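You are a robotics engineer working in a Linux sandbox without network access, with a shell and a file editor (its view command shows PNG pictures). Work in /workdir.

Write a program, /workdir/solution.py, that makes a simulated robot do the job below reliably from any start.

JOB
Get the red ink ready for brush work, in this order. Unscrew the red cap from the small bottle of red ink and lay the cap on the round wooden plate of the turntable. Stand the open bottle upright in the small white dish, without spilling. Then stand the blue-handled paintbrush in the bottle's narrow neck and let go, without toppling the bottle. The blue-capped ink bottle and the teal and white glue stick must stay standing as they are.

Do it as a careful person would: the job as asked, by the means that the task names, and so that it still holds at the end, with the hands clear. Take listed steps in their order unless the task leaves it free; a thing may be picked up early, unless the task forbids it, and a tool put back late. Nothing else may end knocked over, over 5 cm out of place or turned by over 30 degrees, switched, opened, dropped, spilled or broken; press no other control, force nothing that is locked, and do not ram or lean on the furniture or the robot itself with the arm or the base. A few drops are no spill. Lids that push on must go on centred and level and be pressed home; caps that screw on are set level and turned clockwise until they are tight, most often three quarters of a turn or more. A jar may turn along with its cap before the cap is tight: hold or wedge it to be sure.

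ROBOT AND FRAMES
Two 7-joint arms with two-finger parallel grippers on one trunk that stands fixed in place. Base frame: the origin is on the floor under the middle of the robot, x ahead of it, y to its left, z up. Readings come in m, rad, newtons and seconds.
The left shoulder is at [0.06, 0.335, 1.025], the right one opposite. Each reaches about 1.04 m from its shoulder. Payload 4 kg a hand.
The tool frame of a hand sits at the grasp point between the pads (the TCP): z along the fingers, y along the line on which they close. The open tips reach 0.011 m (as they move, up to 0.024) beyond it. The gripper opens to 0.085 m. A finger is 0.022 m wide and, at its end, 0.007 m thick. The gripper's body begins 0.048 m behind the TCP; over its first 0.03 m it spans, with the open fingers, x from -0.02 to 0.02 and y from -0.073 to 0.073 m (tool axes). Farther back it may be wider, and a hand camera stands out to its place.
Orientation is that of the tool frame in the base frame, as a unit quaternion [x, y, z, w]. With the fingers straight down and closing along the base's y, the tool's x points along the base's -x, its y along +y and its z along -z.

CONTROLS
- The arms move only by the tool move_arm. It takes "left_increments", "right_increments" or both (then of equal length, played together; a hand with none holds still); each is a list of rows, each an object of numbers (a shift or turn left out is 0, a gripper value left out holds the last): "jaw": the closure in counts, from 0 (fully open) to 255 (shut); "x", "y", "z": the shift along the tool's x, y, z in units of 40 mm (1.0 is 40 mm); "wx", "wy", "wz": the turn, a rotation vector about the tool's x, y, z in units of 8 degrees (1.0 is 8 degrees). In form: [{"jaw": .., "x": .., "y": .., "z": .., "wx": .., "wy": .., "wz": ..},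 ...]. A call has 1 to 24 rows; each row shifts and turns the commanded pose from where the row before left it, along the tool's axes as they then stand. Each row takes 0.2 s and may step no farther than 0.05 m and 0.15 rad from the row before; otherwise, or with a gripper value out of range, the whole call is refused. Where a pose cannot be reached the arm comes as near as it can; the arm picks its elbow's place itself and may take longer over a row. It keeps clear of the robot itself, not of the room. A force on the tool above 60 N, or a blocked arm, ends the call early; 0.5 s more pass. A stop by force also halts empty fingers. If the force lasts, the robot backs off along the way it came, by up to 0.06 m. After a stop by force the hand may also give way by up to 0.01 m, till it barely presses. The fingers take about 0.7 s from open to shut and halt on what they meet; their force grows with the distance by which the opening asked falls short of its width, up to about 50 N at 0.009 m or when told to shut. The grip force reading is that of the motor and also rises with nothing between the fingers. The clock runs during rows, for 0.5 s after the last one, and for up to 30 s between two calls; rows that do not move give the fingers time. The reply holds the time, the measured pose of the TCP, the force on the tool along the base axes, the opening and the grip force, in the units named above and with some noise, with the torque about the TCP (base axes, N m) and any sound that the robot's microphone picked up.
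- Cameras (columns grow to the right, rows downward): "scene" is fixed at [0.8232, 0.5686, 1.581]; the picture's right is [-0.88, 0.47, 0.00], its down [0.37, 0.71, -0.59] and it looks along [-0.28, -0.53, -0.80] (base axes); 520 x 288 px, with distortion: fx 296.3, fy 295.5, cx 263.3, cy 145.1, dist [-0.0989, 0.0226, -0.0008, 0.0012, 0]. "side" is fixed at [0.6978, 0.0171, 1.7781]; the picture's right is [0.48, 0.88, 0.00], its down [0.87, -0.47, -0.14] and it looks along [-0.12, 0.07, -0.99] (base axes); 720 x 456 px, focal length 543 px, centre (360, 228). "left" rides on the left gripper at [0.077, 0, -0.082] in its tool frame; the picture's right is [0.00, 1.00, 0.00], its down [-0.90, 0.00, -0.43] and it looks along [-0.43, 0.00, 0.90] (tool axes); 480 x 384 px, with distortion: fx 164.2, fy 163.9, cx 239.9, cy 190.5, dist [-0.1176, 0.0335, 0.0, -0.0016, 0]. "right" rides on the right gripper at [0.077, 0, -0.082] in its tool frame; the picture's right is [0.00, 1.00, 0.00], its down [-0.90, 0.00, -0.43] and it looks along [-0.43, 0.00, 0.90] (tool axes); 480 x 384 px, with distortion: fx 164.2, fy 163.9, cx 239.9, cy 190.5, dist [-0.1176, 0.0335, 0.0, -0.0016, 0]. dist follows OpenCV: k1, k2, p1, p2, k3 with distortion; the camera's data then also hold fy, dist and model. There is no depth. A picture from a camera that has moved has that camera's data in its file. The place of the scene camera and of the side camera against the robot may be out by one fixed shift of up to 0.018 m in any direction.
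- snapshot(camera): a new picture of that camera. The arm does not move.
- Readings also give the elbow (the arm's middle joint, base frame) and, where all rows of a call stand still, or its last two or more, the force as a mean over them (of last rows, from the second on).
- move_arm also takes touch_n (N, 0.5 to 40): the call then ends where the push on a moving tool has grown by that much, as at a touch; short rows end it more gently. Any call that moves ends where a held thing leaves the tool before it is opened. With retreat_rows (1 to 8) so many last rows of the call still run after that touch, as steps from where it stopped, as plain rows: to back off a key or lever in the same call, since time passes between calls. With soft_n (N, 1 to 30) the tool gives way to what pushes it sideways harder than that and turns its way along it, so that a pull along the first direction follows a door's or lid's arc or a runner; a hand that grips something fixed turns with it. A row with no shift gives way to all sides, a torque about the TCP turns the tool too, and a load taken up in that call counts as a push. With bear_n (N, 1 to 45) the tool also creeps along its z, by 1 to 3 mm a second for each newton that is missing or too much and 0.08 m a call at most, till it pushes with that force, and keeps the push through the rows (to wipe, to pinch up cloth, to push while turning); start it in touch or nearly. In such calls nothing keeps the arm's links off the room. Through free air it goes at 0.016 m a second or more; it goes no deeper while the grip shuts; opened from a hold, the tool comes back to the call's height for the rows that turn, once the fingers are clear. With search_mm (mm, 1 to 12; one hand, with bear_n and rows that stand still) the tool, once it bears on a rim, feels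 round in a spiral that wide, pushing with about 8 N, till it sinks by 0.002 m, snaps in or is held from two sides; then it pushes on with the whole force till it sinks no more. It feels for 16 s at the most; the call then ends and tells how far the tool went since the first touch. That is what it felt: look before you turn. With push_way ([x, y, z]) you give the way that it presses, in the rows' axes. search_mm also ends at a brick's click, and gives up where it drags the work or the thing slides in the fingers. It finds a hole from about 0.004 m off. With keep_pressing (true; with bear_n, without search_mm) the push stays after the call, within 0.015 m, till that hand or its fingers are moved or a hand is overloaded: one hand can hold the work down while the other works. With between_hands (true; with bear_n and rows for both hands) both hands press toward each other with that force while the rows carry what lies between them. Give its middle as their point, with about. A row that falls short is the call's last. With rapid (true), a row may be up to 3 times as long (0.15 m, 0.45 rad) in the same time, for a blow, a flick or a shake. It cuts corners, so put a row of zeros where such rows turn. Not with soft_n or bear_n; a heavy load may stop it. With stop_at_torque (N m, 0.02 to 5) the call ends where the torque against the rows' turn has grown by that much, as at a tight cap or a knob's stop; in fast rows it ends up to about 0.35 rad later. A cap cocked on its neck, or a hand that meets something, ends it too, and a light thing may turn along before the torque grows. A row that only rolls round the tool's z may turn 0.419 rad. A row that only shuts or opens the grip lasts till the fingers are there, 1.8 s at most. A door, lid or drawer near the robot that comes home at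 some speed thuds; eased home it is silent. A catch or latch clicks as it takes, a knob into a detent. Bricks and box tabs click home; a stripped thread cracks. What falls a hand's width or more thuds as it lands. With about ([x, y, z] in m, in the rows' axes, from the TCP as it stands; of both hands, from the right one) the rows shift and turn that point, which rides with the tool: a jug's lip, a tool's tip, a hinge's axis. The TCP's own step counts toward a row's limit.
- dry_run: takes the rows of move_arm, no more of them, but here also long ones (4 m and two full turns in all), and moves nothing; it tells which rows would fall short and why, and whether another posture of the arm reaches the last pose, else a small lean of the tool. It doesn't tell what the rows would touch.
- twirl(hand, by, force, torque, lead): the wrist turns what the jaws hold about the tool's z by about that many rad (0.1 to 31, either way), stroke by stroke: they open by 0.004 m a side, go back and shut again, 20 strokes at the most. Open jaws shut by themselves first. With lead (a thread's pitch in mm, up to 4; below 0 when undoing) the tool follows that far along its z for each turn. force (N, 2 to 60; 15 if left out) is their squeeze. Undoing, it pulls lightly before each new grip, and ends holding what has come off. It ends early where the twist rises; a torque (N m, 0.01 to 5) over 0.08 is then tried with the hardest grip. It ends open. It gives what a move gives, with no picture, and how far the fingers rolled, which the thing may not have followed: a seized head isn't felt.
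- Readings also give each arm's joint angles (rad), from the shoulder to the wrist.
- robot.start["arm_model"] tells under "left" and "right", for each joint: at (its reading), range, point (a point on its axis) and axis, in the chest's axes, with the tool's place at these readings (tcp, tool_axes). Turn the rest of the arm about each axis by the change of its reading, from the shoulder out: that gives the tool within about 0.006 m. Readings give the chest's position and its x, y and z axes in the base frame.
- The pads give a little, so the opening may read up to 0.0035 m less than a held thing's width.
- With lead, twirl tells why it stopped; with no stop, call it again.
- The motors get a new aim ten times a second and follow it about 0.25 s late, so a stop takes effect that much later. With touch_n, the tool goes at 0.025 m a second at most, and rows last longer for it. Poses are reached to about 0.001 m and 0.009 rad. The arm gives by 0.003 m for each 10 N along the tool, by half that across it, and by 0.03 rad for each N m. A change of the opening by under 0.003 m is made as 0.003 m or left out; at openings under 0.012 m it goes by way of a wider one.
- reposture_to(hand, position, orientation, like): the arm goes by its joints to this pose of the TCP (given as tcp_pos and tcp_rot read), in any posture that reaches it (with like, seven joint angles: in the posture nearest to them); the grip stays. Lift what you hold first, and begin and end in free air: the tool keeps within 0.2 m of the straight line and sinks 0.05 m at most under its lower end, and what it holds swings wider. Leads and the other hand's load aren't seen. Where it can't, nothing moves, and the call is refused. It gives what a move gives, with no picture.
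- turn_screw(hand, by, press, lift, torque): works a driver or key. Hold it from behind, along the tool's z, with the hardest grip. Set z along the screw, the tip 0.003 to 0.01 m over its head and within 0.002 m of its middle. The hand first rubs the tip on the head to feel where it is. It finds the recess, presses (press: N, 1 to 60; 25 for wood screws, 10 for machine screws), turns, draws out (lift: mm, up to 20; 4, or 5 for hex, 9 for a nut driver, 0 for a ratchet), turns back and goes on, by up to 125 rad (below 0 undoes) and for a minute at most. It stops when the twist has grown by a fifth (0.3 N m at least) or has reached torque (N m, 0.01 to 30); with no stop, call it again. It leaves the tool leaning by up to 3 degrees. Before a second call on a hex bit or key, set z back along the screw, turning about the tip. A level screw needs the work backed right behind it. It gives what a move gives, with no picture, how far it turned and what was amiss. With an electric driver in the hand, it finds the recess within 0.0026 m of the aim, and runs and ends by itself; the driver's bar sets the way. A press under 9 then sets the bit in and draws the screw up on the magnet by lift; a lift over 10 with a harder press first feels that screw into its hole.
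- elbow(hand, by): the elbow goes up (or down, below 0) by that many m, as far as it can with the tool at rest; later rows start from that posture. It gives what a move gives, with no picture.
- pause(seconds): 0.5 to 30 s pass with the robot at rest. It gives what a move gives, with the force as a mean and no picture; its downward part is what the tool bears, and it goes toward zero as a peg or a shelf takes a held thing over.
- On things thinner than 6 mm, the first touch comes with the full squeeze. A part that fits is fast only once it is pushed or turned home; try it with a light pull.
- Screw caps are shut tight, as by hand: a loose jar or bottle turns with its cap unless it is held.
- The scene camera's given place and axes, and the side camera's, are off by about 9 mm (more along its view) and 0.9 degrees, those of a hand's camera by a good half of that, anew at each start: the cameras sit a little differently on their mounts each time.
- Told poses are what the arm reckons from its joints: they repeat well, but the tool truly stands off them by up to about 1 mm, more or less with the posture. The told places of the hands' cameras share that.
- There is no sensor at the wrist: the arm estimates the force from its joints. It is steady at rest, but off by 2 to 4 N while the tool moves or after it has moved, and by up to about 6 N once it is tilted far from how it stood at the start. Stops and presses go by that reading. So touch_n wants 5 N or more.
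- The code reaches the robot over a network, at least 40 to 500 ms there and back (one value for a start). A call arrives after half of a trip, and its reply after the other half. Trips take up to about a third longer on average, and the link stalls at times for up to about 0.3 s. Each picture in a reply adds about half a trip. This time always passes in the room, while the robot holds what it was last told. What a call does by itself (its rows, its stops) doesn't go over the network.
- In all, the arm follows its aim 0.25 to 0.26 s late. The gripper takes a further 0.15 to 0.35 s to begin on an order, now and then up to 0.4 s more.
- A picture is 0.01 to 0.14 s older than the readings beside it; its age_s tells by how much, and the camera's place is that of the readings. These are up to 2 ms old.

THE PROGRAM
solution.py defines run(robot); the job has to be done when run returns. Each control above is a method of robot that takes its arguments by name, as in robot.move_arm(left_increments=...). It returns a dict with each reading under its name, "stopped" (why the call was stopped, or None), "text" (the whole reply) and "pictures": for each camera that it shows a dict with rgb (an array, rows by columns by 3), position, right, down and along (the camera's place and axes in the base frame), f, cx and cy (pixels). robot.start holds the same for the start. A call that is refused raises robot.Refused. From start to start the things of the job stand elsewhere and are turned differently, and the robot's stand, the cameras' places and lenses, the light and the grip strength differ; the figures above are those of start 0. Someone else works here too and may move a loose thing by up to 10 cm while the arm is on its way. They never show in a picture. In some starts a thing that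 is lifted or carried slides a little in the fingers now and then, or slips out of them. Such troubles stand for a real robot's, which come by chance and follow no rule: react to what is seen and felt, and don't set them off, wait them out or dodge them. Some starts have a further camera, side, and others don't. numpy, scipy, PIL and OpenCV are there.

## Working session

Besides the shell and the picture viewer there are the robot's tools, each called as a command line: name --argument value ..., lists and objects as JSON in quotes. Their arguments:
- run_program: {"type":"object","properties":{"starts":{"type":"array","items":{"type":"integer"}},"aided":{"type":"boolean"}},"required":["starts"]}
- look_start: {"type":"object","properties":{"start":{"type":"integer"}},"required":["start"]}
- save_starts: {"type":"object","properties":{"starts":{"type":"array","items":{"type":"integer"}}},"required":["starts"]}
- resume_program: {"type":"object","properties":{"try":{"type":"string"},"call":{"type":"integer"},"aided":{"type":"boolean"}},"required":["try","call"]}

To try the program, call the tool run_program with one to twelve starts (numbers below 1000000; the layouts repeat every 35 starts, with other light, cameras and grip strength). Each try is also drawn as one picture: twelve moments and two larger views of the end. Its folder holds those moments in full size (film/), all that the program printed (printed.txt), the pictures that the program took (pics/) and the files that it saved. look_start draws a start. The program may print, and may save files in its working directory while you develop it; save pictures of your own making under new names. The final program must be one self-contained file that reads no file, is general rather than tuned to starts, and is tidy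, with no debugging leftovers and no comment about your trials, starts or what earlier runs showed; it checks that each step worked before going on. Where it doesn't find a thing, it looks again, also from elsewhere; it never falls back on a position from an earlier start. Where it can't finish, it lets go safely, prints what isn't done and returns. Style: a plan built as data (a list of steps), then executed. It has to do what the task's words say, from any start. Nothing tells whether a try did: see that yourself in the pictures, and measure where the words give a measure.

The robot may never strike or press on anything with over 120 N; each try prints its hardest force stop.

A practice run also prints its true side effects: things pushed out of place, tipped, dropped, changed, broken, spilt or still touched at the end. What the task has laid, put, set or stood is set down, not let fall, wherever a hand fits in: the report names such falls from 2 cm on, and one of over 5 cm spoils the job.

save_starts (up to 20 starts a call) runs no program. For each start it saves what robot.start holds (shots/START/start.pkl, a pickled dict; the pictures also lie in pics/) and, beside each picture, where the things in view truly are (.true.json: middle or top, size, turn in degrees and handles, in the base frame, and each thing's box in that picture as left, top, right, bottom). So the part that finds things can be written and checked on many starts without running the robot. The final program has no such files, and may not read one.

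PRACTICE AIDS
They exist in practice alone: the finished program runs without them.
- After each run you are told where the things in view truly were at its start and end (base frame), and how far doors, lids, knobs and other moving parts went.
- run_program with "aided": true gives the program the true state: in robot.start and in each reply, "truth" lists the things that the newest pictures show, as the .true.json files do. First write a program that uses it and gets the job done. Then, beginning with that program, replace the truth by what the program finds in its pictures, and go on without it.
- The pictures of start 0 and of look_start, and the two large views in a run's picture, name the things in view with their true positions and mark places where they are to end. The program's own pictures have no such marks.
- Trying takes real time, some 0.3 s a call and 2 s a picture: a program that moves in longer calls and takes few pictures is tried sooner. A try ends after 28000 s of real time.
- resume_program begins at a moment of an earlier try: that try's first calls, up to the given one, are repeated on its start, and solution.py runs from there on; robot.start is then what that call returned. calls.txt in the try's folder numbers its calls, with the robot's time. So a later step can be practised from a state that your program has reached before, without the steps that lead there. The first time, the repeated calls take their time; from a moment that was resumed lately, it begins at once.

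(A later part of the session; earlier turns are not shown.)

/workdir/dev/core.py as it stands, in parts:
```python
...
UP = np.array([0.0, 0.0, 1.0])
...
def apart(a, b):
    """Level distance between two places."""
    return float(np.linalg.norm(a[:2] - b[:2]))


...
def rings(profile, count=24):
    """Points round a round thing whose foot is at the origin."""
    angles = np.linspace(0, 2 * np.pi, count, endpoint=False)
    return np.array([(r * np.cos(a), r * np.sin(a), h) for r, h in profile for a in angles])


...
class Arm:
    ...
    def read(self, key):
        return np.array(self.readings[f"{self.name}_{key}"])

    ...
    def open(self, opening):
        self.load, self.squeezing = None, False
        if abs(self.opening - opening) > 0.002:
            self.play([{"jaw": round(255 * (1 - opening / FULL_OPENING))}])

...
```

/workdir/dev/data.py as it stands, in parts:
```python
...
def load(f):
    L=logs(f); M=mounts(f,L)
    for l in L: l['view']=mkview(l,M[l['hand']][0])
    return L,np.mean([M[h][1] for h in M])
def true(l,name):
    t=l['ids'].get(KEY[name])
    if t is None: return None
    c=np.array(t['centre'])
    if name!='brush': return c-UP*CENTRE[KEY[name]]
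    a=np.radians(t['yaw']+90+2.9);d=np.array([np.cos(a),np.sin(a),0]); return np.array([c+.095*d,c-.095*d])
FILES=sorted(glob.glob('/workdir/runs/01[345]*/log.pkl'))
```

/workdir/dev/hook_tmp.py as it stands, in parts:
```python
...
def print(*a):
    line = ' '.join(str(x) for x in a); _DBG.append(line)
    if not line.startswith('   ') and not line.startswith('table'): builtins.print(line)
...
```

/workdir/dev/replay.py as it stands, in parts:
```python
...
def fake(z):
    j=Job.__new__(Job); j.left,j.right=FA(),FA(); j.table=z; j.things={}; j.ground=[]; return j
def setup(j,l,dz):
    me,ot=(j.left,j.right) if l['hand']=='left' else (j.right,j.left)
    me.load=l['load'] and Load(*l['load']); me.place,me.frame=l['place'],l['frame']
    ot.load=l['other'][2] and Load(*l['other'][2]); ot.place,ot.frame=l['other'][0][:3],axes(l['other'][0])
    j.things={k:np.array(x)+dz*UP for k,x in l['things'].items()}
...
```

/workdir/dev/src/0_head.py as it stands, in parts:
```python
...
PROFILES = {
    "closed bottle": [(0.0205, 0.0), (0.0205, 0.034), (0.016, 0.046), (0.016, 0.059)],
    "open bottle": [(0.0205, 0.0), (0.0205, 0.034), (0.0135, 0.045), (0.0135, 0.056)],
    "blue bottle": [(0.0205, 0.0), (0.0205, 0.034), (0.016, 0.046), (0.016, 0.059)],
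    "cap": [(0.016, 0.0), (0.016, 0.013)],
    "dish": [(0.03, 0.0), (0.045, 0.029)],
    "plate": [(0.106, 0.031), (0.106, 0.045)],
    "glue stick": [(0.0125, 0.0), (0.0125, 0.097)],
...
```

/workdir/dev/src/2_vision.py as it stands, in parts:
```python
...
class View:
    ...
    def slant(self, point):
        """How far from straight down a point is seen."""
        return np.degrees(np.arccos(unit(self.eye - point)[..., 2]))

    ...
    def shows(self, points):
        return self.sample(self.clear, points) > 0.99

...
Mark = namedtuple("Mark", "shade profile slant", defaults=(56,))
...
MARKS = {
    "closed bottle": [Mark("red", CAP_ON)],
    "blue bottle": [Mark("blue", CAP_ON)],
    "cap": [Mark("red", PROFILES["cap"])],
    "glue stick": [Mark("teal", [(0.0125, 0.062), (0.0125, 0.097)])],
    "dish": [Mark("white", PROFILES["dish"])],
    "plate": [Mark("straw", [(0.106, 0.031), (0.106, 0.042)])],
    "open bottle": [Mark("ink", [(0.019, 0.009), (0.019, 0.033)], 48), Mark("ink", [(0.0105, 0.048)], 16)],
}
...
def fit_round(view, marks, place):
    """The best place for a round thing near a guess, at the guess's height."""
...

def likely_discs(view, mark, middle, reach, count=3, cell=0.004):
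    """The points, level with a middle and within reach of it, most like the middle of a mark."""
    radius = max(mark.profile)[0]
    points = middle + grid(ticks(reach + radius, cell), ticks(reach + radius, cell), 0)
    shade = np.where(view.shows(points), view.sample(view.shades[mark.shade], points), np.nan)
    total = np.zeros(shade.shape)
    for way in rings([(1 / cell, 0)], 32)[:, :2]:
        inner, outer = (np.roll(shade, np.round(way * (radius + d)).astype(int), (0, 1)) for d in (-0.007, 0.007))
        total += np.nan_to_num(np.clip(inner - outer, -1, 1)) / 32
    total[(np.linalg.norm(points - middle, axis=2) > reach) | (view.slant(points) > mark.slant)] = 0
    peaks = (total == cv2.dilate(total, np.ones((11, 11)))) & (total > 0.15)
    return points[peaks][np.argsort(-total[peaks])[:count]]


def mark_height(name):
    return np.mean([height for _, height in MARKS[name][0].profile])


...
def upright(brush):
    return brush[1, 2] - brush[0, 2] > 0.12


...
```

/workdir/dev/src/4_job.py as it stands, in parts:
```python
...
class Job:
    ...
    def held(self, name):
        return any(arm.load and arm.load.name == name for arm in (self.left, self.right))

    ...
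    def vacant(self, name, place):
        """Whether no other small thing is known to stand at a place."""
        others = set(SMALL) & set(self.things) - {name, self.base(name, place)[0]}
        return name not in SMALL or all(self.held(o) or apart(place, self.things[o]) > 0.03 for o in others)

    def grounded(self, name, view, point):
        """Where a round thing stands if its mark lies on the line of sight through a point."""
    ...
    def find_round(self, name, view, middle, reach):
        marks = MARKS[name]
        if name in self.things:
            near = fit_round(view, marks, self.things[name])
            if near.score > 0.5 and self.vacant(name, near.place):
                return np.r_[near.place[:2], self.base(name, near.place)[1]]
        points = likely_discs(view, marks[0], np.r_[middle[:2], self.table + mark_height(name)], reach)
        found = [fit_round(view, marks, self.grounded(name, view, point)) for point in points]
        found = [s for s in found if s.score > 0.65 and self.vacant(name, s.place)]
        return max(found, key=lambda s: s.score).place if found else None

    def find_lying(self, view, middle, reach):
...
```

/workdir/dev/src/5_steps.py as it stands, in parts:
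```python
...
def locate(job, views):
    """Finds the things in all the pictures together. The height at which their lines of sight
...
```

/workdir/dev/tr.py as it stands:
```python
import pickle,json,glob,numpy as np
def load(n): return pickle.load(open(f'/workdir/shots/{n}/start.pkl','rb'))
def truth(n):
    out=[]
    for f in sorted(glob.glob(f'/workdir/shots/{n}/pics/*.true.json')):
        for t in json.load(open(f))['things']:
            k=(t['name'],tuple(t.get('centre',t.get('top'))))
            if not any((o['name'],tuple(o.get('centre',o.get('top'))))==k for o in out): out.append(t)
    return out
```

```bash
cd /workdir/dev && cat hook_aided.py build.sh data.py replay.py feas.py logs.py c4.py; ls ../runs; ls ../runs/016 ../runs/016/*
```

```text
# ---------------- development hook (truth in place of vision, logging)
import pickle, sys, traceback
np.set_printoptions(suppress=True, precision=4, linewidth=200)
LOG = []
DETAIL = False
import builtins
_DBG = []
def print(*a):
    line = ' '.join(str(x) for x in a); _DBG.append(line)
    if not line.startswith('   ') and not line.startswith('table'): builtins.print(line)
_S = {}
def _caller():
    f = sys._getframe(2); out = []
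    while f and f.f_code.co_name != 'run':
        out.append(f.f_code.co_name); f = f.f_back
    return '<'.join(out)
def _look(self, arm):
    reply = self.robot.snapshot(camera=arm.name)
    pic = reply["pictures"][arm.name]
    v = View(pic, self.mounts.get(arm.name)); v.truth = reply.get('truth')
    small = dict(pic); small['rgb'] = cv2.imencode('.png', np.asarray(pic['rgb']))[1]
    LOG.append(dict(hand=arm.name, pic=small, truth=v.truth, who=_caller(), place=arm.place, frame=arm.frame, opening=arm.opening,
                    things={k: np.array(x) for k, x in self.things.items()}, load=None if not arm.load else tuple(arm.load),
                    other=(self.other(arm).pose, self.other(arm).opening, None if not self.other(arm).load else tuple(self.other(arm).load))))
    _track(v.truth, len(LOG) - 1, _caller())
    return v
Job.look = _look
def _ids(truth):
    out = {}
    for kind, names in (('ink bottle', ('red', 'blue')), ('ink bottle cap', ('cap', 'bluecap'))):
        L = [t for t in truth if t['name'] == kind]
        if names[0] not in _S: 
            if len(L) == 2: L.sort(key=lambda t: -t['centre'][1]); out.update(zip(names, L))
            continue
        d = lambda t, n: np.linalg.norm(np.subtract(t['centre'], _S[n]['centre']))
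        if len(L) == 2: L.sort(key=lambda t: d(t, names[1])); out[names[1]], out[names[0]] = L
        elif L: out[names[1] if d(L[0], names[1]) < .01 else names[0]] = L[0]
    for t in truth:
        k = {'mixing dish': 'dish', 'ink brush': 'brush', 'glue stick': 'glue stick', 'turntable plate': 'plate'}.get(t['name'])
        if k and not (k == 'brush' and t['size'][0] < .0105): out[k] = t
    return out
def _track(truth, n, who):
    if truth is None: return
    I = _ids(truth); LOG[-1]['ids'] = I
    for k, t in I.items():
        if k in _S and k != 'bluecap' and (np.abs(np.subtract(t['centre'], _S[k]['centre'])).max() > .0015 or abs(t.get('tilt', 0) - _S[k].get('tilt', 0)) > 2):
            print('   T', n, who[:40], k, t['centre'], t.get('yaw'), t.get('tilt'))
        _S[k] = t
def _brush(t, hint=None):
    c = np.array(t['centre']); a = np.radians(t['yaw'] + 90); b = np.radians(t['tilt'])
    d = np.array([np.cos(a), np.sin(a), 0.])
    return np.array([c + .095 * d, c - .095 * d])
def _find(self, name, view):
    I = _ids(view.truth)
    key = {'closed bottle': 'red', 'open bottle': 'red', 'blue bottle': 'blue'}.get(name, name)
    if key not in I: return None
    t = I[key]; c = np.array(t['centre'])
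    if name == 'brush':
        if 45 < t['tilt'] < 135: return _brush(t)
        neck = self.things['open bottle'] + NECK_TOP * UP; d = unit(c - neck)
        return np.array([c - .095 * d, c + .095 * d])
    return c - UP * {'red': .028, 'blue': .028, 'cap': .0065, 'dish': .015, 'plate': .038, 'glue stick': .048}[key]
Job.find = _find
def _find_held(self, view, arm):
    t = _ids(view.truth).get('brush'); tip, end = (arm.place + arm.frame @ p for p in (arm.load.foot, arm.load.points[-1]))
    off = np.array(t['centre']) - (tip + end) / 2
    print('   held brush off', off, t['tilt'])
    return np.array([tip + off, end + off])
Job.find_held = _find_held
_th = table_height
def table_height(views, low, high):
    print('table', _th(views, low, high)); return .75
_play = Arm.play
def _play2(self, rows, **o):
    r = _play(self, rows, **o)
    if DETAIL and 'unscrew' in _caller() and 'take' not in _caller() and 'travel' not in _caller(): print('     ', _caller()[:12], self.place, self.read('wrist_force'), self.readings['right_tcp_pos'], self.readings['left_ft_torque'][2])
    if r: print('   stop', self.name, _caller()[:60], self.place, self.read('wrist_force'), self.readings['stopped'][:200].replace('the force on the tool changed by as much as was asked', 'TOUCH').split(';')[0])
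    return r
Arm.play = _play2
_shut = Arm.shut
def _shut2(self):
    w = _shut(self); print('   shut', self.name, w, self.pose.round(4), self.read('wrist_force'), self.readings['time_s']); return w
Arm.shut = _shut2
_run = run
def run(robot):
    _S.update(_ids(robot.start['truth']))
    try: _run(robot)
    except Exception: print(traceback.format_exc())
    finally: pickle.dump(LOG, open('log.pkl', 'wb')); open('debug.txt', 'w').write('\n'.join(_DBG) + '\n')
#!/bin/bash
cd /workdir/dev
cat src/[0-9]_*.py > core.py
if [ -n "$1" ]; then cat core.py hook_$1.py > ../solution.py; else cp core.py ../solution.py; fi
python3 -c "import ast;ast.parse(open('/workdir/solution.py').read())"
import sys; sys.path.insert(0,'/workdir/dev')
from core import *; from logs import logs; import glob,pickle,os
np.set_printoptions(suppress=True,precision=4,linewidth=200)
CENTRE={'red':.028,'blue':.028,'cap':.0065,'dish':.015,'plate':.038,'glue stick':.048}
KEY={'closed bottle':'red','open bottle':'red','blue bottle':'blue','cap':'cap','dish':'dish','plate':'plate','glue stick':'glue stick','brush':'brush'}
def pose_of(l):
    x,y,z=l['frame'].T; return np.r_[l['place'],bearing(y)+90,np.degrees(np.arctan2(x[2],-z[2]))]
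def mkview(l,camera=Camera()):
    v=View(l['pic'],camera); v.rgb=l['pic']['rgb']
    for part in hand_parts(round(1000*l['opening'])): v.cover(l['place']+part@l['frame'].T)
    if l['load'] and l['load'][0]!='brush': v.cover(l['place']+l['load'][3]@l['frame'].T)
    pose,op,ld=l['other']
    for part in hand_parts(round(1000*op)): v.cover(placed(part,pose))
    return v
def mounts(f,L):
    c=f.replace('log.pkl','mount.pkl')
    if os.path.exists(c): return {h:(Camera(*m[0]),m[1]) for h,m in pickle.load(open(c,'rb')).items()}
    M={}
    for h in('right','left'):
        P=[l for l in L if l['hand']==h and 'survey' in l['who']][:5]
        M[h]=calibrate([mkview(l) for l in P],np.array([pose_of(l) for l in P]),.77)
    pickle.dump({h:(tuple(m[0]),m[1]) for h,m in M.items()},open(c,'wb')); return M
def load(f):
    L=logs(f); M=mounts(f,L)
    for l in L: l['view']=mkview(l,M[l['hand']][0])
    return L,np.mean([M[h][1] for h in M])
def true(l,name):
    t=l['ids'].get(KEY[name])
    if t is None: return None
    c=np.array(t['centre'])
    if name!='brush': return c-UP*CENTRE[KEY[name]]
    a=np.radians(t['yaw']+90+2.9);d=np.array([np.cos(a),np.sin(a),0]); return np.array([c+.095*d,c-.095*d])
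FILES=sorted(glob.glob('/workdir/runs/01[345]*/log.pkl'))
from data import *
from collections import defaultdict
import time
class FA:
    def __init__(s): s.load=None
    def located(s,p): return s.place+p@s.frame.T
def fake(z):
    j=Job.__new__(Job); j.left,j.right=FA(),FA(); j.table=z; j.things={}; j.ground=[]; return j
def setup(j,l,dz):
    me,ot=(j.left,j.right) if l['hand']=='left' else (j.right,j.left)
    me.load=l['load'] and Load(*l['load']); me.place,me.frame=l['place'],l['frame']
    ot.load=l['other'][2] and Load(*l['other'][2]); ot.place,ot.frame=l['other'][0][:3],axes(l['other'][0])
    j.things={k:np.array(x)+dz*UP for k,x in l['things'].items()}
if __name__=='__main__':
  rng=np.random.default_rng(0); S=defaultdict(list); files=FILES if len(sys.argv)<2 else sorted(glob.glob(sys.argv[1]))
  for f in files:
    L,z=load(f); j=fake(z); t=time.time(); locate(j,[l['view'] for l in L[:10]]); table=j.table
    print(f[14:25],'table %.1f>%.1f'%(z*1000-750,table*1000-750),{k[:5]:round(float(np.abs(x-true(L[9],k))[...,:2].max()*1000),1) for k,x in j.things.items()},round(time.time()-t,1))
    for i,l in enumerate(L):
        if i<10: continue
        v=l['view']
        for name in l['things']:
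            setup(j,l,table-.75)
            if j.held(name):
                if name=='brush' and l['hand']=='left':
                    b=j.find_held(v,j.right); ref=j.right.located(j.right.load.points[[0,-1]]); c=np.array(l['ids']['brush']['centre'])
                    S['held'].append((f[14:25],i,None if b is None else ((b-ref)[0]*1000).round(1),None if b is None else ((b.mean(0)-c)*1000).round(1)))
                continue
            T=true(l,name)
            standing=name=='brush' and upright(j.things[name])
            if standing:
                b=j.find(name,v); S['standing'].append((f[14:25],i,l['who'][:14],None if b is None else bool(upright(b)))); continue
            if T is None: T=j.things[name]
            mid=np.atleast_2d(T).mean(0); pts=np.linspace(*T,20)[2:] if name=='brush' else T+rings(MARKS[name][0].profile)
            vis=v.shows(pts[None]).mean(); sl=v.slant(pts.mean(0))
            for moved in(0,1):
                j.things[name]=T+(table-.75)*UP
                if moved:
                    a=rng.uniform(0,6.28); j.things[name]=j.things[name]+rng.uniform(.03,.1)*np.array([np.cos(a),np.sin(a),0])
                    if name!='brush': j.things[name][2]=j.base(name,j.things[name])[1]
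                p=j.find(name,v); e=None if p is None else np.abs(p-T).max()*1000
                if e is not None and e>12: print('    FALSE',name,i,l['who'][-40:],'moved',moved,'vis %.2f sl %.0f err %.0f'%(vis,sl,e))
                if vis>.8 and sl<45:
                    S[name,moved].append(np.nan if e is None else e)
                    if e is None: print('    miss',name,i,l['who'][-40:],'moved',moved,'vis %.2f sl %.0f'%(vis,sl))
  for k in sorted(k for k in S if isinstance(k,tuple)):
    e=np.array(S[k]); print(k,len(e),'miss',np.isnan(e).sum(),np.nanpercentile(e,[50,90,100]).round(1))
  for h in S['held']: print(h)
  print([s for s in S['standing'] if not s[3]],len(S['standing']))
import sys,time; sys.path.insert(0,'dev')
from core import *
import core
from tr import load,truth
class R:
    Refused=RuntimeError
    def dry_run(s,**k): return {'text':'every row is in reach'}
core.table_height=lambda *a:.75
def mk(n):
    r=R();r.start=load(n);j=Job(r);T=truth(n);g=lambda nm:[np.r_[t['centre'][:2],.75] for t in T if t['name']==nm]
    b=sorted(g('ink bottle'),key=lambda c:-c[1]);red=b[0]
    j.things={'closed bottle':red,'blue bottle':b[1],'dish':g('mixing dish')[0],'glue stick':g('glue stick')[0],'plate':red+[-.07,.38,0],
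      'brush':np.array([red+[.045,-.21,.005],red+[-.145,-.21,.005]])}
    j.ground+=[*j.things["brush"], *(j.things["plate"] + rings([(0.07, 0)], 8))]
    for name in ("closed bottle", "blue bottle", "glue stick", "dish"): j.ground += [*(j.things[name] + rings(PROFILES[name][:1], 8))]
    return j
if __name__=='__main__':
  for n in range(35):
    j=mk(n);t=time.time()
    try:
        s=work_spot(j);o=min(holds(j,s),key=lambda o:o.cost-200*min(o.gap,ROOMY))
        print(n,s.round(3)[:2],o.poses[1][3],round(o.gap,3),round(time.time()-t,1),end=' | ')
    except Trouble as e: print(n,e)
import pickle,cv2,numpy as np,glob
def logs(f):
    L=pickle.load(open(f if f.endswith('pkl') else f+'/log.pkl','rb'))
    for l in L: l['pic']['rgb']=cv2.imdecode(l['pic']['rgb'],1)
    return L
if __name__=='__main__':
    import sys; from sheet import sheet
    L=logs(sys.argv[1]); idx=eval(sys.argv[2]); ims=[]
    for i in idx:
        if i>=len(L): continue
        im=L[i]['pic']['rgb'][...,::-1].copy(); cv2.putText(im,f"{i} {L[i]['hand'][0]} {L[i]['who'][-28:]}",(4,378),0,.5,(0,255,255),1); ims.append(im)
    sheet(ims,int(sys.argv[3]) if len(sys.argv)>3 else 4,'/workdir/dev/s1.png',float(sys.argv[4]) if len(sys.argv)>4 else 1)
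from data import *
from sheet import sheet
def crop(l,name,places,size=.06,shade=None):
    v=l['view'];c=true(l,name); c=(c if c.ndim==1 else c.mean(0))+.025*UP;p=v.project(c)
    s=164*size/np.linalg.norm(c-v.eye);A=np.array([[150/s,0,150-p[0]*150/s],[0,150/s,150-p[1]*150/s]])
    src=v.rgb[...,::-1] if shade is None else np.dstack([np.clip(v.shades[shade]*50+100,0,255).astype(np.uint8)]*3)
    im=cv2.warpAffine(src,A,(300,300),flags=cv2.INTER_CUBIC)
    m=cv2.warpAffine(v.clear,A,(300,300)); im[m<.5,0]=120
    for pl,col in zip(places,((0,255,0),(0,0,255))):
        for mk in MARKS[name]:
            for q in v.project(outline(v,pl+rings(mk.profile,48))[0]): cv2.circle(im,tuple(np.round(A@[*q,1]).astype(int)),1,col,-1)
    return im
if __name__=='__main__':
    ims=[]
    for k,i in eval(sys.argv[2]):
        L,z=load([f for f in FILES if k+'/' in f][0]); l=L[i]; n=sys.argv[1]; t=true(l,n)
        s=fit_round(l['view'],MARKS[n],t+[.007,-.005,0]); print(k,i,s,t)
        ims+=[crop(l,n,[t,s.place]),crop(l,n,[t,s.place],shade=MARKS[n][0].shade)]
    sheet(ims,6,'dev/s1.png')
003_start0
004_start0
005_start0
006_start0
007_start0
008_start0
009_start0
010_start0
011_start1
011_start10
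011_start13
011_start2
011_start5
011_start8
012_start1
012_start26
013_start26
013_start4
014_start10
014_start11
014_start12
014_start13
014_start14
014_start2
014_start3
014_start5
014_start6
014_start7
014_start8
014_start9
015_start10
016_start10ls: cannot access '../runs/016': No such file or directory
ls: cannot access '../runs/016/*': No such file or directory
```

```bash
cd /workdir && cat > dev/e10.py <<'EOF'
from replay import *
rng=np.random.default_rng(0); R=[]
for f in FILES:
    L,z=load(f); j=fake(z); locate(j,[l['view'] for l in L[:10]]); table=j.table
    for i,l in enumerate(L):
        if i<10: continue
        v=l['view']
        for name in l['things']:
            if name not in ('open bottle','blue bottle','plate','closed bottle','cap','glue stick','dish'): continue
            setup(j,l,table-.75)
            if j.held(name): continue
            T=true(l,name)
            if T is None: T=j.things[name]
            mk=MARKS[name]
            pts=likely_discs(v,mk[0],np.r_[T[:2],table+mark_height(name)],.3,count=5)
            for rank,p in enumerate(pts):
                s=fit_round(v,mk,j.grounded(name,v,p))
                if not j.vacant(name,s.place): continue
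                vis=v.shows((s.place+rings(mk[0].profile))[None]).mean()
                R.append((name,f[14:25],i,rank,s.score,v.slant(s.place+mark_height(name)*UP),vis,np.linalg.norm((s.place-T)[:2])*1000,'brush' in j.things and upright(j.things['brush']) , j.held('brush')))
pickle.dump(R,open('dev/e10.pkl','wb'))
EOF
time python3 dev/e10.py && python3 - <<'EOF'
import pickle,numpy as np
R=pickle.load(open('/workdir/dev/e10.pkl','rb'))
for name in ('open bottle','blue bottle','plate','closed bottle','cap','glue stick','dish'):
    X=[r for r in R if r[0]==name]
    print(name)
    for lo,hi in ((0,16),(16,30),(30,40),(40,48),(48,60)):
        for v0,v1 in ((.85,1.1),(0,.85)):
            t=np.array([r[4] for r in X if lo<=r[5]<hi and r[7]<12 and v0<=r[6]<v1]); f=np.array([r[4] for r in X if lo<=r[5]<hi and r[7]>=12 and v0<=r[6]<v1])
            print('  ',lo,hi,'vis' if v0 else 'part','true',len(t),np.percentile(t,[0,10,50]).round(2) if len(t) else '','false',len(f),np.sort(f)[::-1][:4].round(2))
EOF
```

```text
open bottle
   0 16 vis true 53 [0.62 0.74 0.84] false 21 [0.48 0.47 0.46 0.41]
   0 16 part true 6 [0.4  0.41 0.48] false 13 [0.48 0.43 0.38 0.37]
   16 30 vis true 15 [0.65 0.79 0.9 ] false 131 [0.71 0.55 0.5  0.49]
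   16 30 part true 8 [0.48 0.52 0.57] false 13 [0.66 0.64 0.55 0.51]
   30 40 vis true 59 [0.66 0.72 0.87] false 116 [0.83 0.82 0.78 0.62]
   30 40 part true 0  false 23 [0.64 0.63 0.63 0.62]
   40 48 vis true 0  false 218 [1.   0.98 0.9  0.79]
   40 48 part true 0  false 50 [0.7  0.69 0.68 0.62]
   48 60 vis true 1 [0.61 0.61 0.61] false 0 []
   48 60 part true 0  false 0 []
blue bottle
   0 16 vis true 0  false 12 [0.24 0.2  0.19 0.19]
   0 16 part true 0  false 6 [0.33 0.31 0.31 0.3 ]
   16 30 vis true 2 [1. 1. 1.] false 39 [0.25 0.25 0.24 0.24]
   16 30 part true 0  false 0 []
   30 40 vis true 65 [0.63 0.98 1.  ] false 44 [0.57 0.55 0.5  0.47]
   30 40 part true 0  false 4 [0.39 0.38 0.28 0.09]
   40 48 vis true 24 [0.58 0.83 1.  ] false 159 [0.62 0.6  0.5  0.5 ]
   40 48 part true 5 [0.82 0.89 0.99] false 15 [0.91 0.83 0.76 0.75]
   48 60 vis true 51 [0.   0.   0.99] false 220 [0.63 0.63 0.62 0.61]
   48 60 part true 5 [0.71 0.81 0.96] false 57 [0.86 0.85 0.83 0.81]
plate
   0 16 vis true 2 [0.62 0.63 0.68] false 3 [0.22 0.19 0.12]
   0 16 part true 0  false 22 [0.38 0.37 0.35 0.34]
   16 30 vis true 13 [0.53 0.57 0.65] false 40 [0.29 0.26 0.26 0.25]
   16 30 part true 18 [0.58 0.63 0.66] false 146 [0.57 0.53 0.5  0.49]
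   30 40 vis true 11 [0.54 0.58 0.61] false 86 [0.38 0.38 0.38 0.34]
   30 40 part true 10 [0.65 0.65 0.76] false 218 [0.84 0.84 0.82 0.82]
   40 48 vis true 4 [0.72 0.75 0.86] false 115 [0.42 0.38 0.36 0.35]
   40 48 part true 3 [0.79 0.8  0.83] false 234 [0.95 0.91 0.8  0.56]
   48 60 vis true 0  false 104 [0.43 0.42 0.32 0.31]
   48 60 part true 7 [0.   0.32 0.7 ] false 237 [0.8  0.56 0.53 0.47]
closed bottle
   0 16 vis true 49 [0.85 0.88 0.94] false 0 []
   0 16 part true 15 [0.7  0.72 0.83] false 0 []
   16 30 vis true 0  false 0 []
   16 30 part true 0  false 0 []
   30 40 vis true 12 [0.96 0.97 0.99] false 14 [0.14 0.14 0.13 0.12]
   30 40 part true 3 [0.98 0.98 0.98] false 0 []
   40 48 vis true 18 [0.95 0.95 0.98] false 35 [0.51 0.51 0.22 0.2 ]
   40 48 part true 0  false 0 []
   48 60 vis true 12 [0.94 0.97 0.98] false 23 [0.35 0.33 0.33 0.32]
   48 60 part true 0  false 34 [0.37 0.36 0.36 0.35]
cap
   0 16 vis true 1 [1. 1. 1.] false 4 [0.24 0.22 0.19 0.16]
   0 16 part true 0  false 0 []
   16 30 vis true 16 [1. 1. 1.] false 19 [0.49 0.44 0.41 0.37]
   16 30 part true 0  false 0 []
   30 40 vis true 10 [1. 1. 1.] false 34 [0.43 0.41 0.41 0.41]
   30 40 part true 2 [0.54 0.59 0.77] false 1 [0.42]
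   40 48 vis true 7 [1. 1. 1.] false 2 [0.52 0.09]
   40 48 part true 1 [1. 1. 1.] false 0 []
   48 60 vis true 4 [1. 1. 1.] false 5 [0.71 0.13 0.   0.  ]
   48 60 part true 1 [1. 1. 1.] false 3 [0. 0. 0.]
glue stick
   0 16 vis true 1 [0.95 0.95 0.95] false 0 []
   0 16 part true 8 [0.3  0.3  0.81] false 0 []
   16 30 vis true 6 [0.91 0.91 0.94] false 0 []
   16 30 part true 10 [0.37 0.37 0.6 ] false 0 []
   30 40 vis true 29 [0.77 0.81 1.  ] false 0 []
   30 40 part true 2 [0.25 0.32 0.62] false 0 []
   40 48 vis true 25 [0.87 0.92 1.  ] false 6 [0.22 0.21 0.03 0.01]
   40 48 part true 6 [0.27 0.28 0.37] false 7 [0.25 0.21 0.19 0.02]
   48 60 vis true 32 [0.84 0.87 1.  ] false 53 [0.2  0.19 0.19 0.16]
   48 60 part true 6 [0.68 0.83 1.  ] false 36 [0.26 0.03 0.   0.  ]
dish
   0 16 vis true 19 [0.94 0.97 1.  ] false 2 [0.16 0.04]
   0 16 part true 16 [0.95 0.96 0.98] false 0 []
   16 30 vis true 37 [0.88 0.92 0.96] false 25 [0.32 0.32 0.31 0.29]
   16 30 part true 22 [0.37 0.55 0.87] false 1 [0.55]
   30 40 vis true 59 [0.81 0.86 0.91] false 136 [0.39 0.38 0.38 0.38]
   30 40 part true 13 [0.5  0.57 0.9 ] false 16 [0.46 0.43 0.39 0.37]
   40 48 vis true 11 [0.51 0.62 0.94] false 283 [0.44 0.43 0.43 0.42]
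   40 48 part true 7 [0.56 0.66 0.94] false 39 [0.62 0.54 0.54 0.54]
   48 60 vis true 28 [0. 0. 0.] false 427 [0.5  0.49 0.47 0.45]
   48 60 part true 9 [0.   0.   0.45] false 140 [0.65 0.56 0.51 0.51]
real	1m58.109s
user	1m57.431s
sys	0m0.940s
```

```bash
cd /workdir && cat > dev/e11.py <<'EOF'
from replay import *
D=[]
for f in FILES:
    L,z=load(f)
    for i,l in enumerate(L):
        T=true(l,'plate')
        if T is None: continue
        v=l['view']; T=T+(z-.75)*UP
        vis=v.shows((T+rings(MARKS['plate'][0].profile))[None]).mean()
        if vis>.5 and v.slant(T)<56: D.append((v,T,vis,z-.75))
print(len(D))
for prof in ([(0.106, 0.031), (0.106, 0.042)],[(0.106, 0.031), (0.106, 0.045)],[(0.104, 0.033), (0.104, 0.045)],[(0.108, 0.031), (0.108, 0.045)],[(0.11, 0.031), (0.11, 0.045)],[(0.102, 0.031), (0.102, 0.045)]):
    S=[fit_round(v,[Mark('straw',prof)],T+[.005,-.005,0]) for v,T,_,_ in D]
    sc=np.array([s.score for s in S]); e=np.array([apart(s.place,d[1]) for s,d in zip(S,D)])*1000
    print(prof,np.percentile(sc,[0,5,20,50]).round(2),np.percentile(e,[50,90,100]).round(1))
EOF
python3 dev/e11.py
```

```text
98
[(0.106, 0.031), (0.106, 0.042)] [0.   0.   0.78 0.87] [5.  7.1 8.6]
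[(0.106, 0.031), (0.106, 0.045)] [0.   0.   0.88 0.94] [5.1 7.1 8.9]
[(0.104, 0.033), (0.104, 0.045)] [0.   0.   0.72 0.85] [ 6.6  8.5 11.4]
[(0.108, 0.031), (0.108, 0.045)] [0.   0.   0.94 0.97] [3.8 7.1 7.3]
[(0.11, 0.031), (0.11, 0.045)] [0.   0.   0.93 0.97] [2.7 7.1 7.1]
[(0.102, 0.031), (0.102, 0.045)] [0.   0.   0.54 0.71] [ 7.7 10.  13. ]
```

```bash
cd /workdir/dev && python3 - <<'EOF'
import re
def sub(f,a,b):
    s=open(f).read(); assert s.count(a)==1,(f,a,s.count(a)); open(f,'w').write(s.replace(a,b))
sub('src/0_head.py','"plate": [(0.106, 0.031), (0.106, 0.045)]','"plate": [(0.109, 0.031), (0.109, 0.045)]')
sub('src/2_vision.py','[Mark("straw", [(0.106, 0.031), (0.106, 0.042)])]','[Mark("straw", PROFILES["plate"])]')
sub('src/2_vision.py','(0.019, 0.033)], 48)','(0.019, 0.033)], 42)')
sub('src/2_vision.py','''def likely_discs(''','''def in_plain_view(view, mark, place):
    """Whether a mark at this place shows nearly whole, and well within its slant."""
    rim = place + rings(mark.profile)
    return view.shows(rim[None]).mean() > 0.75 and view.slant(rim.mean(axis=0)) < mark.slant - 10


def likely_discs(''')
sub('src/4_job.py','''        found = [s for s in found if s.score > 0.65 and self.vacant(name, s.place)]
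''','''        found = [s for s in found
                 if s.score > 0.65 and in_plain_view(view, marks[0], s.place) and self.vacant(name, s.place)]
''')
EOF
./build.sh && cd .. && python3 dev/replay.py 2>&1 | grep -v "^('start" | cut -c1-220
```

```text
013_start26 table 2.0>-1.2 {'close': 1.2, 'blue ': 1.7, 'dish': 1.3, 'glue ': 0.7, 'brush': 3.6} 2.9
    miss open bottle 29 stays<stand_brush moved 1 vis 1.00 sl 33
    FALSE open bottle 30 stand_brush moved 1 vis 1.00 sl 32 err 37
013_start4/ table 2.8>0.6 {'close': 1.2, 'blue ': 0.8, 'dish': 2.2, 'glue ': 1.7, 'plate': 0.9, 'brush': 2.3} 2.7
    miss blue bottle 17 unscrew_cap moved 1 vis 1.00 sl 43
    miss open bottle 27 watch<stand_brush moved 1 vis 1.00 sl 32
    miss open bottle 28 stand_brush moved 1 vis 1.00 sl 32
    miss open bottle 29 stays<stand_brush moved 1 vis 1.00 sl 35
    miss open bottle 31 stand_brush moved 1 vis 1.00 sl 32
014_start10 table 3.8>-0.4 {'close': 1.7, 'blue ': 1.4, 'dish': 1.2, 'glue ': 1.3, 'brush': 2.2} 2.6
    miss brush 17 unscrew_cap moved 1 vis 0.89 sl 35
    miss brush 18 unscrew_cap moved 1 vis 0.83 sl 35
    miss brush 19 unscrew_cap moved 1 vis 0.83 sl 35
    miss brush 20 unscrew_cap moved 1 vis 0.83 sl 35
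014_start11 table 1.6>-2.6 {'close': 0.7, 'blue ': 1.3, 'dish': 0.5, 'glue ': 0.4, 'plate': 2.3, 'brush': 2.2} 2.8
    miss blue bottle 17 unscrew_cap moved 1 vis 1.00 sl 32
    miss open bottle 28 stays<stand_brush moved 1 vis 0.85 sl 39
    FALSE blue bottle 29 stand_brush moved 1 vis 1.00 sl 60 err 65
    FALSE open bottle 31 watch<withdraw moved 1 vis 1.00 sl 21 err 12
014_start12 table 2.9>0.3 {'close': 1.0, 'blue ': 0.9, 'dish': 0.8, 'glue ': 0.5, 'brush': 4.6} 2.8
    miss brush 17 unscrew_cap moved 1 vis 1.00 sl 43
    FALSE blue bottle 30 stays<close_in<take_brush<stand_brush moved 1 vis 1.00 sl 51 err 28
    miss open bottle 32 watch<stand_brush moved 1 vis 1.00 sl 32
    FALSE open bottle 33 stays<stand_brush moved 1 vis 1.00 sl 36 err 20
014_start13 table 2.5>0.7 {'close': 1.4, 'blue ': 1.9, 'dish': 0.2, 'glue ': 4.3, 'brush': 3.7} 2.8
    miss open bottle 18 take<stand_bottle moved 1 vis 0.81 sl 18
    miss open bottle 23 watch<stand_brush moved 0 vis 1.00 sl 32
    miss open bottle 23 watch<stand_brush moved 1 vis 1.00 sl 32
    miss open bottle 25 stand_brush moved 1 vis 1.00 sl 32
    miss open bottle 26 stand_brush moved 1 vis 1.00 sl 32
    FALSE plate 27 watch<withdraw moved 1 vis 0.90 sl 48 err 14
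    FALSE open bottle 27 watch<withdraw moved 0 vis 1.00 sl 13 err 13
    miss open bottle 27 watch<withdraw moved 1 vis 1.00 sl 13
014_start14 table 1.8>-0.4 {'close': 1.0, 'blue ': 2.1, 'dish': 0.7, 'glue ': 1.1, 'plate': 0.9, 'brush': 3.4} 2.8
    FALSE blue bottle 20 stays<close_in<take<stand_bottle moved 1 vis 0.19 sl 49 err 23
    miss open bottle 28 stays<stand_brush moved 1 vis 1.00 sl 34
    FALSE open bottle 29 stand_brush moved 1 vis 1.00 sl 31 err 20
014_start2/ table 1.4>-1.8 {'close': 1.4, 'blue ': 1.1, 'dish': 0.4, 'glue ': 1.1, 'plate': 0.5, 'brush': 3.5} 2.9
    FALSE blue bottle 17 unscrew_cap moved 1 vis 1.00 sl 40 err 22
    FALSE open bottle 22 take<stand_bottle moved 1 vis 0.77 sl 19 err 23
014_start3/ table 1.8>-0.6 {'close': 1.0, 'blue ': 1.0, 'dish': 0.9, 'glue ': 1.5, 'plate': 4.3, 'brush': 2.9} 2.6
    miss open bottle 32 stays<stand_brush moved 1 vis 1.00 sl 34
014_start5/ table 2.7>-1.0 {'close': 0.4, 'blue ': 1.3, 'dish': 1.6, 'glue ': 1.6, 'plate': 1.3, 'brush': 2.3} 2.9
    FALSE blue bottle 20 stays<close_in<take<stand_bottle moved 0 vis 0.06 sl 51 err 25
    FALSE blue bottle 20 stays<close_in<take<stand_bottle moved 1 vis 0.06 sl 51 err 25
    miss open bottle 28 stays<stand_brush moved 1 vis 1.00 sl 36
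    miss open bottle 29 stand_brush moved 1 vis 1.00 sl 33
    FALSE open bottle 30 stand_brush moved 1 vis 1.00 sl 33 err 120
014_start6/ table 1.9>-0.2 {'close': 1.1, 'blue ': 1.1, 'dish': 0.8, 'glue ': 0.7, 'plate': 0.5, 'brush': 4.1} 2.8
    FALSE open bottle 24 stays<set_down<stand_bottle moved 1 vis 1.00 sl 14 err 16
    miss open bottle 28 stays<stand_brush moved 1 vis 1.00 sl 36
014_start7/ table 3.2>-0.3 {'close': 1.1, 'blue ': 1.1, 'dish': 0.5, 'glue ': 0.6, 'brush': 3.2} 3.1
    miss open bottle 21 stays<close_in<take<stand_bottle moved 1 vis 1.00 sl 19
    FALSE open bottle 27 watch<stand_brush moved 1 vis 1.00 sl 32 err 13
    miss open bottle 28 stays<stand_brush moved 1 vis 1.00 sl 34
    miss open bottle 29 stand_brush moved 1 vis 1.00 sl 32
014_start8/ table 1.9>-0.9 {'close': 0.7, 'blue ': 0.3, 'dish': 0.4, 'glue ': 0.3, 'plate': 2.1, 'brush': 2.5} 2.7
    FALSE open bottle 22 take<stand_bottle moved 1 vis 0.73 sl 17 err 24
    miss open bottle 27 watch<stand_brush moved 1 vis 1.00 sl 33
    miss open bottle 28 stays<stand_brush moved 1 vis 1.00 sl 35
    miss open bottle 29 stand_brush moved 1 vis 1.00 sl 33
    miss open bottle 30 stand_brush moved 1 vis 1.00 sl 33
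014_start9/ table 2.3>-0.5 {'close': 1.3, 'blue ': 1.9, 'dish': 0.7, 'glue ': 0.7, 'brush': 3.5} 2.5
    FALSE open bottle 31 stand_brush moved 1 vis 1.00 sl 32 err 66
015_start10 table 3.0>-1.3 {'close': 1.9, 'blue ': 1.5, 'dish': 1.4, 'glue ': 1.4, 'brush': 1.9} 2.7
    miss brush 17 unscrew_cap moved 1 vis 0.89 sl 35
    miss brush 22 take<stand_bottle moved 1 vis 0.83 sl 40
    miss open bottle 28 stays<stand_brush moved 1 vis 1.00 sl 33
    FALSE blue bottle 29 stand_brush moved 1 vis 1.00 sl 55 err 22
    FALSE plate 31 watch<withdraw moved 1 vis 0.44 sl 48 err 44
('blue bottle', 0) 85 miss 0 [1.2 2.4 2.6]
('blue bottle', 1) 85 miss 2 [ 1.4  2.6 22.1]
('brush', 0) 61 miss 0 [2.6 3.7 4.9]
('brush', 1) 61 miss 7 [2.4 3.7 5.1]
('cap', 0) 32 miss 0 [1.2 2.1 3.6]
('cap', 1) 32 miss 0 [1.3 3.4 4. ]
('closed bottle', 0) 70 miss 0 [1.  2.6 3.6]
('closed bottle', 1) 70 miss 0 [1.2 2.6 3.7]
('dish', 0) 122 miss 0 [1.2 2.4 2.8]
('dish', 1) 122 miss 0 [1.3 2.6 4.2]
('glue stick', 0) 34 miss 0 [1.6 2.  2.6]
('glue stick', 1) 34 miss 0 [1.5 2.9 7.2]
('open bottle', 0) 118 miss 1 [ 1.6  2.8 12.8]
('open bottle', 1) 118 miss 25 [  1.8   4.  120.2]
('plate', 0) 26 miss 0 [1.8 2.8 4.8]
('plate', 1) 26 miss 0 [2.  3.1 5.7]
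('013_start26', 27, array([-1.1, -0.4, -1. ]), array([ 0.1, -1. , -1.2]))
('013_start26', 28, array([-1.1, -0.4, -1.4]), array([-0. , -1.1, -1.5]))
('013_start26', 30, array([-6.8, -3.7,  1.2]), array([-0.5,  0.3,  1. ]))
('013_start4/', 27, array([-3.2, -0.4,  1.4]), array([-1.2,  1.4,  1.1]))
('013_start4/', 28, array([-2.8, -0.4,  2. ]), array([-0.9,  1.5,  1.7]))
('013_start4/', 30, array([-2.9, -0.4,  2.2]), array([-0.5, -0.4,  2.2]))
('014_start11', 27, array([-4.3, -2.4, -1. ]), array([-0.8, -1.6, -1.8]))
('014_start11', 29, array([-1.5, -0.8,  5.4]), array([-1.3, -0.5,  6.4]))
('014_start12', 32, array([-2.8, -1.2, -0.3]), array([ 0. , -0.5, -0. ]))
('014_start12', 34, array([-1.4, -0.4, -0.3]), array([ 0. , -0.4, -0.8]))
('014_start13', 23, array([-2.8, -1.6,  1.6]), array([-1.5,  0.7,  0.8]))
('014_start13', 25, array([-3.2, -1.8, -2.4]), array([-1.2, -1.5, -1.1]))
('014_start14', 27, array([-2.5, -1.6,  2. ]), array([-0.8, -0.1,  1.4]))
('014_start14', 29, array([-1.8, -1.2,  1.2]), array([-0.2,  0.3,  1.1]))
('014_start2/', 27, array([-2.2, -1.3, -2.1]), array([-0. , -1.5, -1.9]))
('014_start2/', 29, array([ 0.5,  0.3, -1.7]), array([-0.6, -0.4, -2.7]))
('014_start3/', 31, array([-2.5, -1.4,  1.6]), array([-1.4, -0.1,  1.9]))
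('014_start3/', 33, array([-2.8, -1.6,  2.7]), array([ 0. , -0.9,  1.7]))
('014_start5/', 27, array([-0.9, -0.5, -2.2]), array([ 1.1,  1.3, -2. ]))
('014_start5/', 29, array([-1. , -0.6, -2.8]), array([ 1.7,  1. , -2.3]))
('014_start6/', 27, array([-2.1, -1.4,  2.3]), array([-0.9,  0.7,  1.9]))
('014_start6/', 29, array([-2.4, -1.5,  1.2]), array([ 0.5, -0.4,  0.5]))
('014_start7/', 27, array([-2.1, -1.1, -0.3]), array([-0.7,  0.9, -0.7]))
('014_start7/', 29, array([-3.3, -1.9, -2.1]), array([ 0.1,  0.6, -1.8]))
('014_start8/', 27, array([-3.6, -2.6, -1.7]), array([-1.1, -0.7, -0.3]))
('014_start8/', 29, array([-4.6, -3.1, -0.4]), array([-0.9, -1. , -0.6]))
('014_start9/', 29, array([-2.2, -1.3, -0.7]), array([-1.3,  1.2,  0.1]))
('014_start9/', 31, array([-3. , -1.8, -1.1]), array([ 0.3, -0.9, -2.3]))
('015_start10', 27, array([-5.8, -3.5, -4.1]), array([-1.3, -1.8, -1.8]))
('015_start10', 29, array([-2.6, -1.7, -3.4]), array([-2.1, -0.2, -3.4]))
[('014_start13', 27, 'watch<withdraw', None), ('014_start13', 28, 'watch<withdraw', None)] 38
```

```bash
cd /workdir && python3 dev/feas.py
```

```text
0 [ 0.635 -0.044] 50.0 0.036 1.5 | 1 [0.669 0.006] 40.0 0.032 3.0 | 2 [0.671 0.004] 40.0 0.019 1.0 | 3 [ 0.647 -0.032] 50.0 0.039 1.1 | 4 [ 0.661 -0.008] 40.0 0.05 1.7 | 5 [ 0.649 -0.032] 50.0 0.023 0.7 | 6 [ 0.647 -0.032] 50.0 0.038 1.7 | 7 [0.671 0.006] 40.0 0.022 2.1 | 8 [ 0.647 -0.034] 50.0 0.021 0.6 | 9 [ 0.659 -0.008] 40.0 0.05 2.9 | 10 [ 0.587 -0.078] 60.0 0.023 0.9 | 11 [ 0.621 -0.068] 50.0 0.022 1.6 | 12 [ 0.623 -0.056] 50.0 0.027 0.8 | 13 [0.671 0.006] 40.0 0.019 3.9 | 14 [ 0.613 -0.082] 50.0 0.018 0.8 | 15 [ 0.656 -0.02 ] 40.0 0.05 2.4 | 16 [0.682 0.03 ] 40.0 0.05 4.1 | 17 [ 0.647 -0.034] 50.0 0.05 1.2 | 18 [ 0.647 -0.032] 50.0 0.039 0.8 | 19 [ 0.623 -0.058] 50.0 0.034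 0.5 | 20 [ 0.623 -0.058] 50.0 0.025 1.1 | 21 [ 0.649 -0.032] 50.0 0.029 1.3 | 22 [ 0.659 -0.008] 40.0 0.05 1.8 | 23 [0.678 0.03 ] 40.0 0.05 3.5 | 24 [ 0.642 -0.044] 50.0 0.044 2.8 | 25 [ 0.647 -0.034] 50.0 0.044 1.3 | 26 [0.599 0.11 ] 30.0 0.023 0.6 | 27 [0.683 0.03 ] 40.0 0.025 0.8 | 28 [ 0.659 -0.008] 40.0 0.05 1.8 | 29 [ 0.663 -0.006] 40.0 0.027 3.1 | 30 [0.682 0.03 ] 40.0 0.047 2.6 | 31 [ 0.635 -0.046] 50.0 0.019 0.7 | 32 [ 0.597 -0.106] 60.0 0.037 0.8 | 33 [ 0.609 -0.082] 60.0 0.026 0.8 | 34 [ 0.659 -0.008] 40.0 0.05 2.6 | 
```

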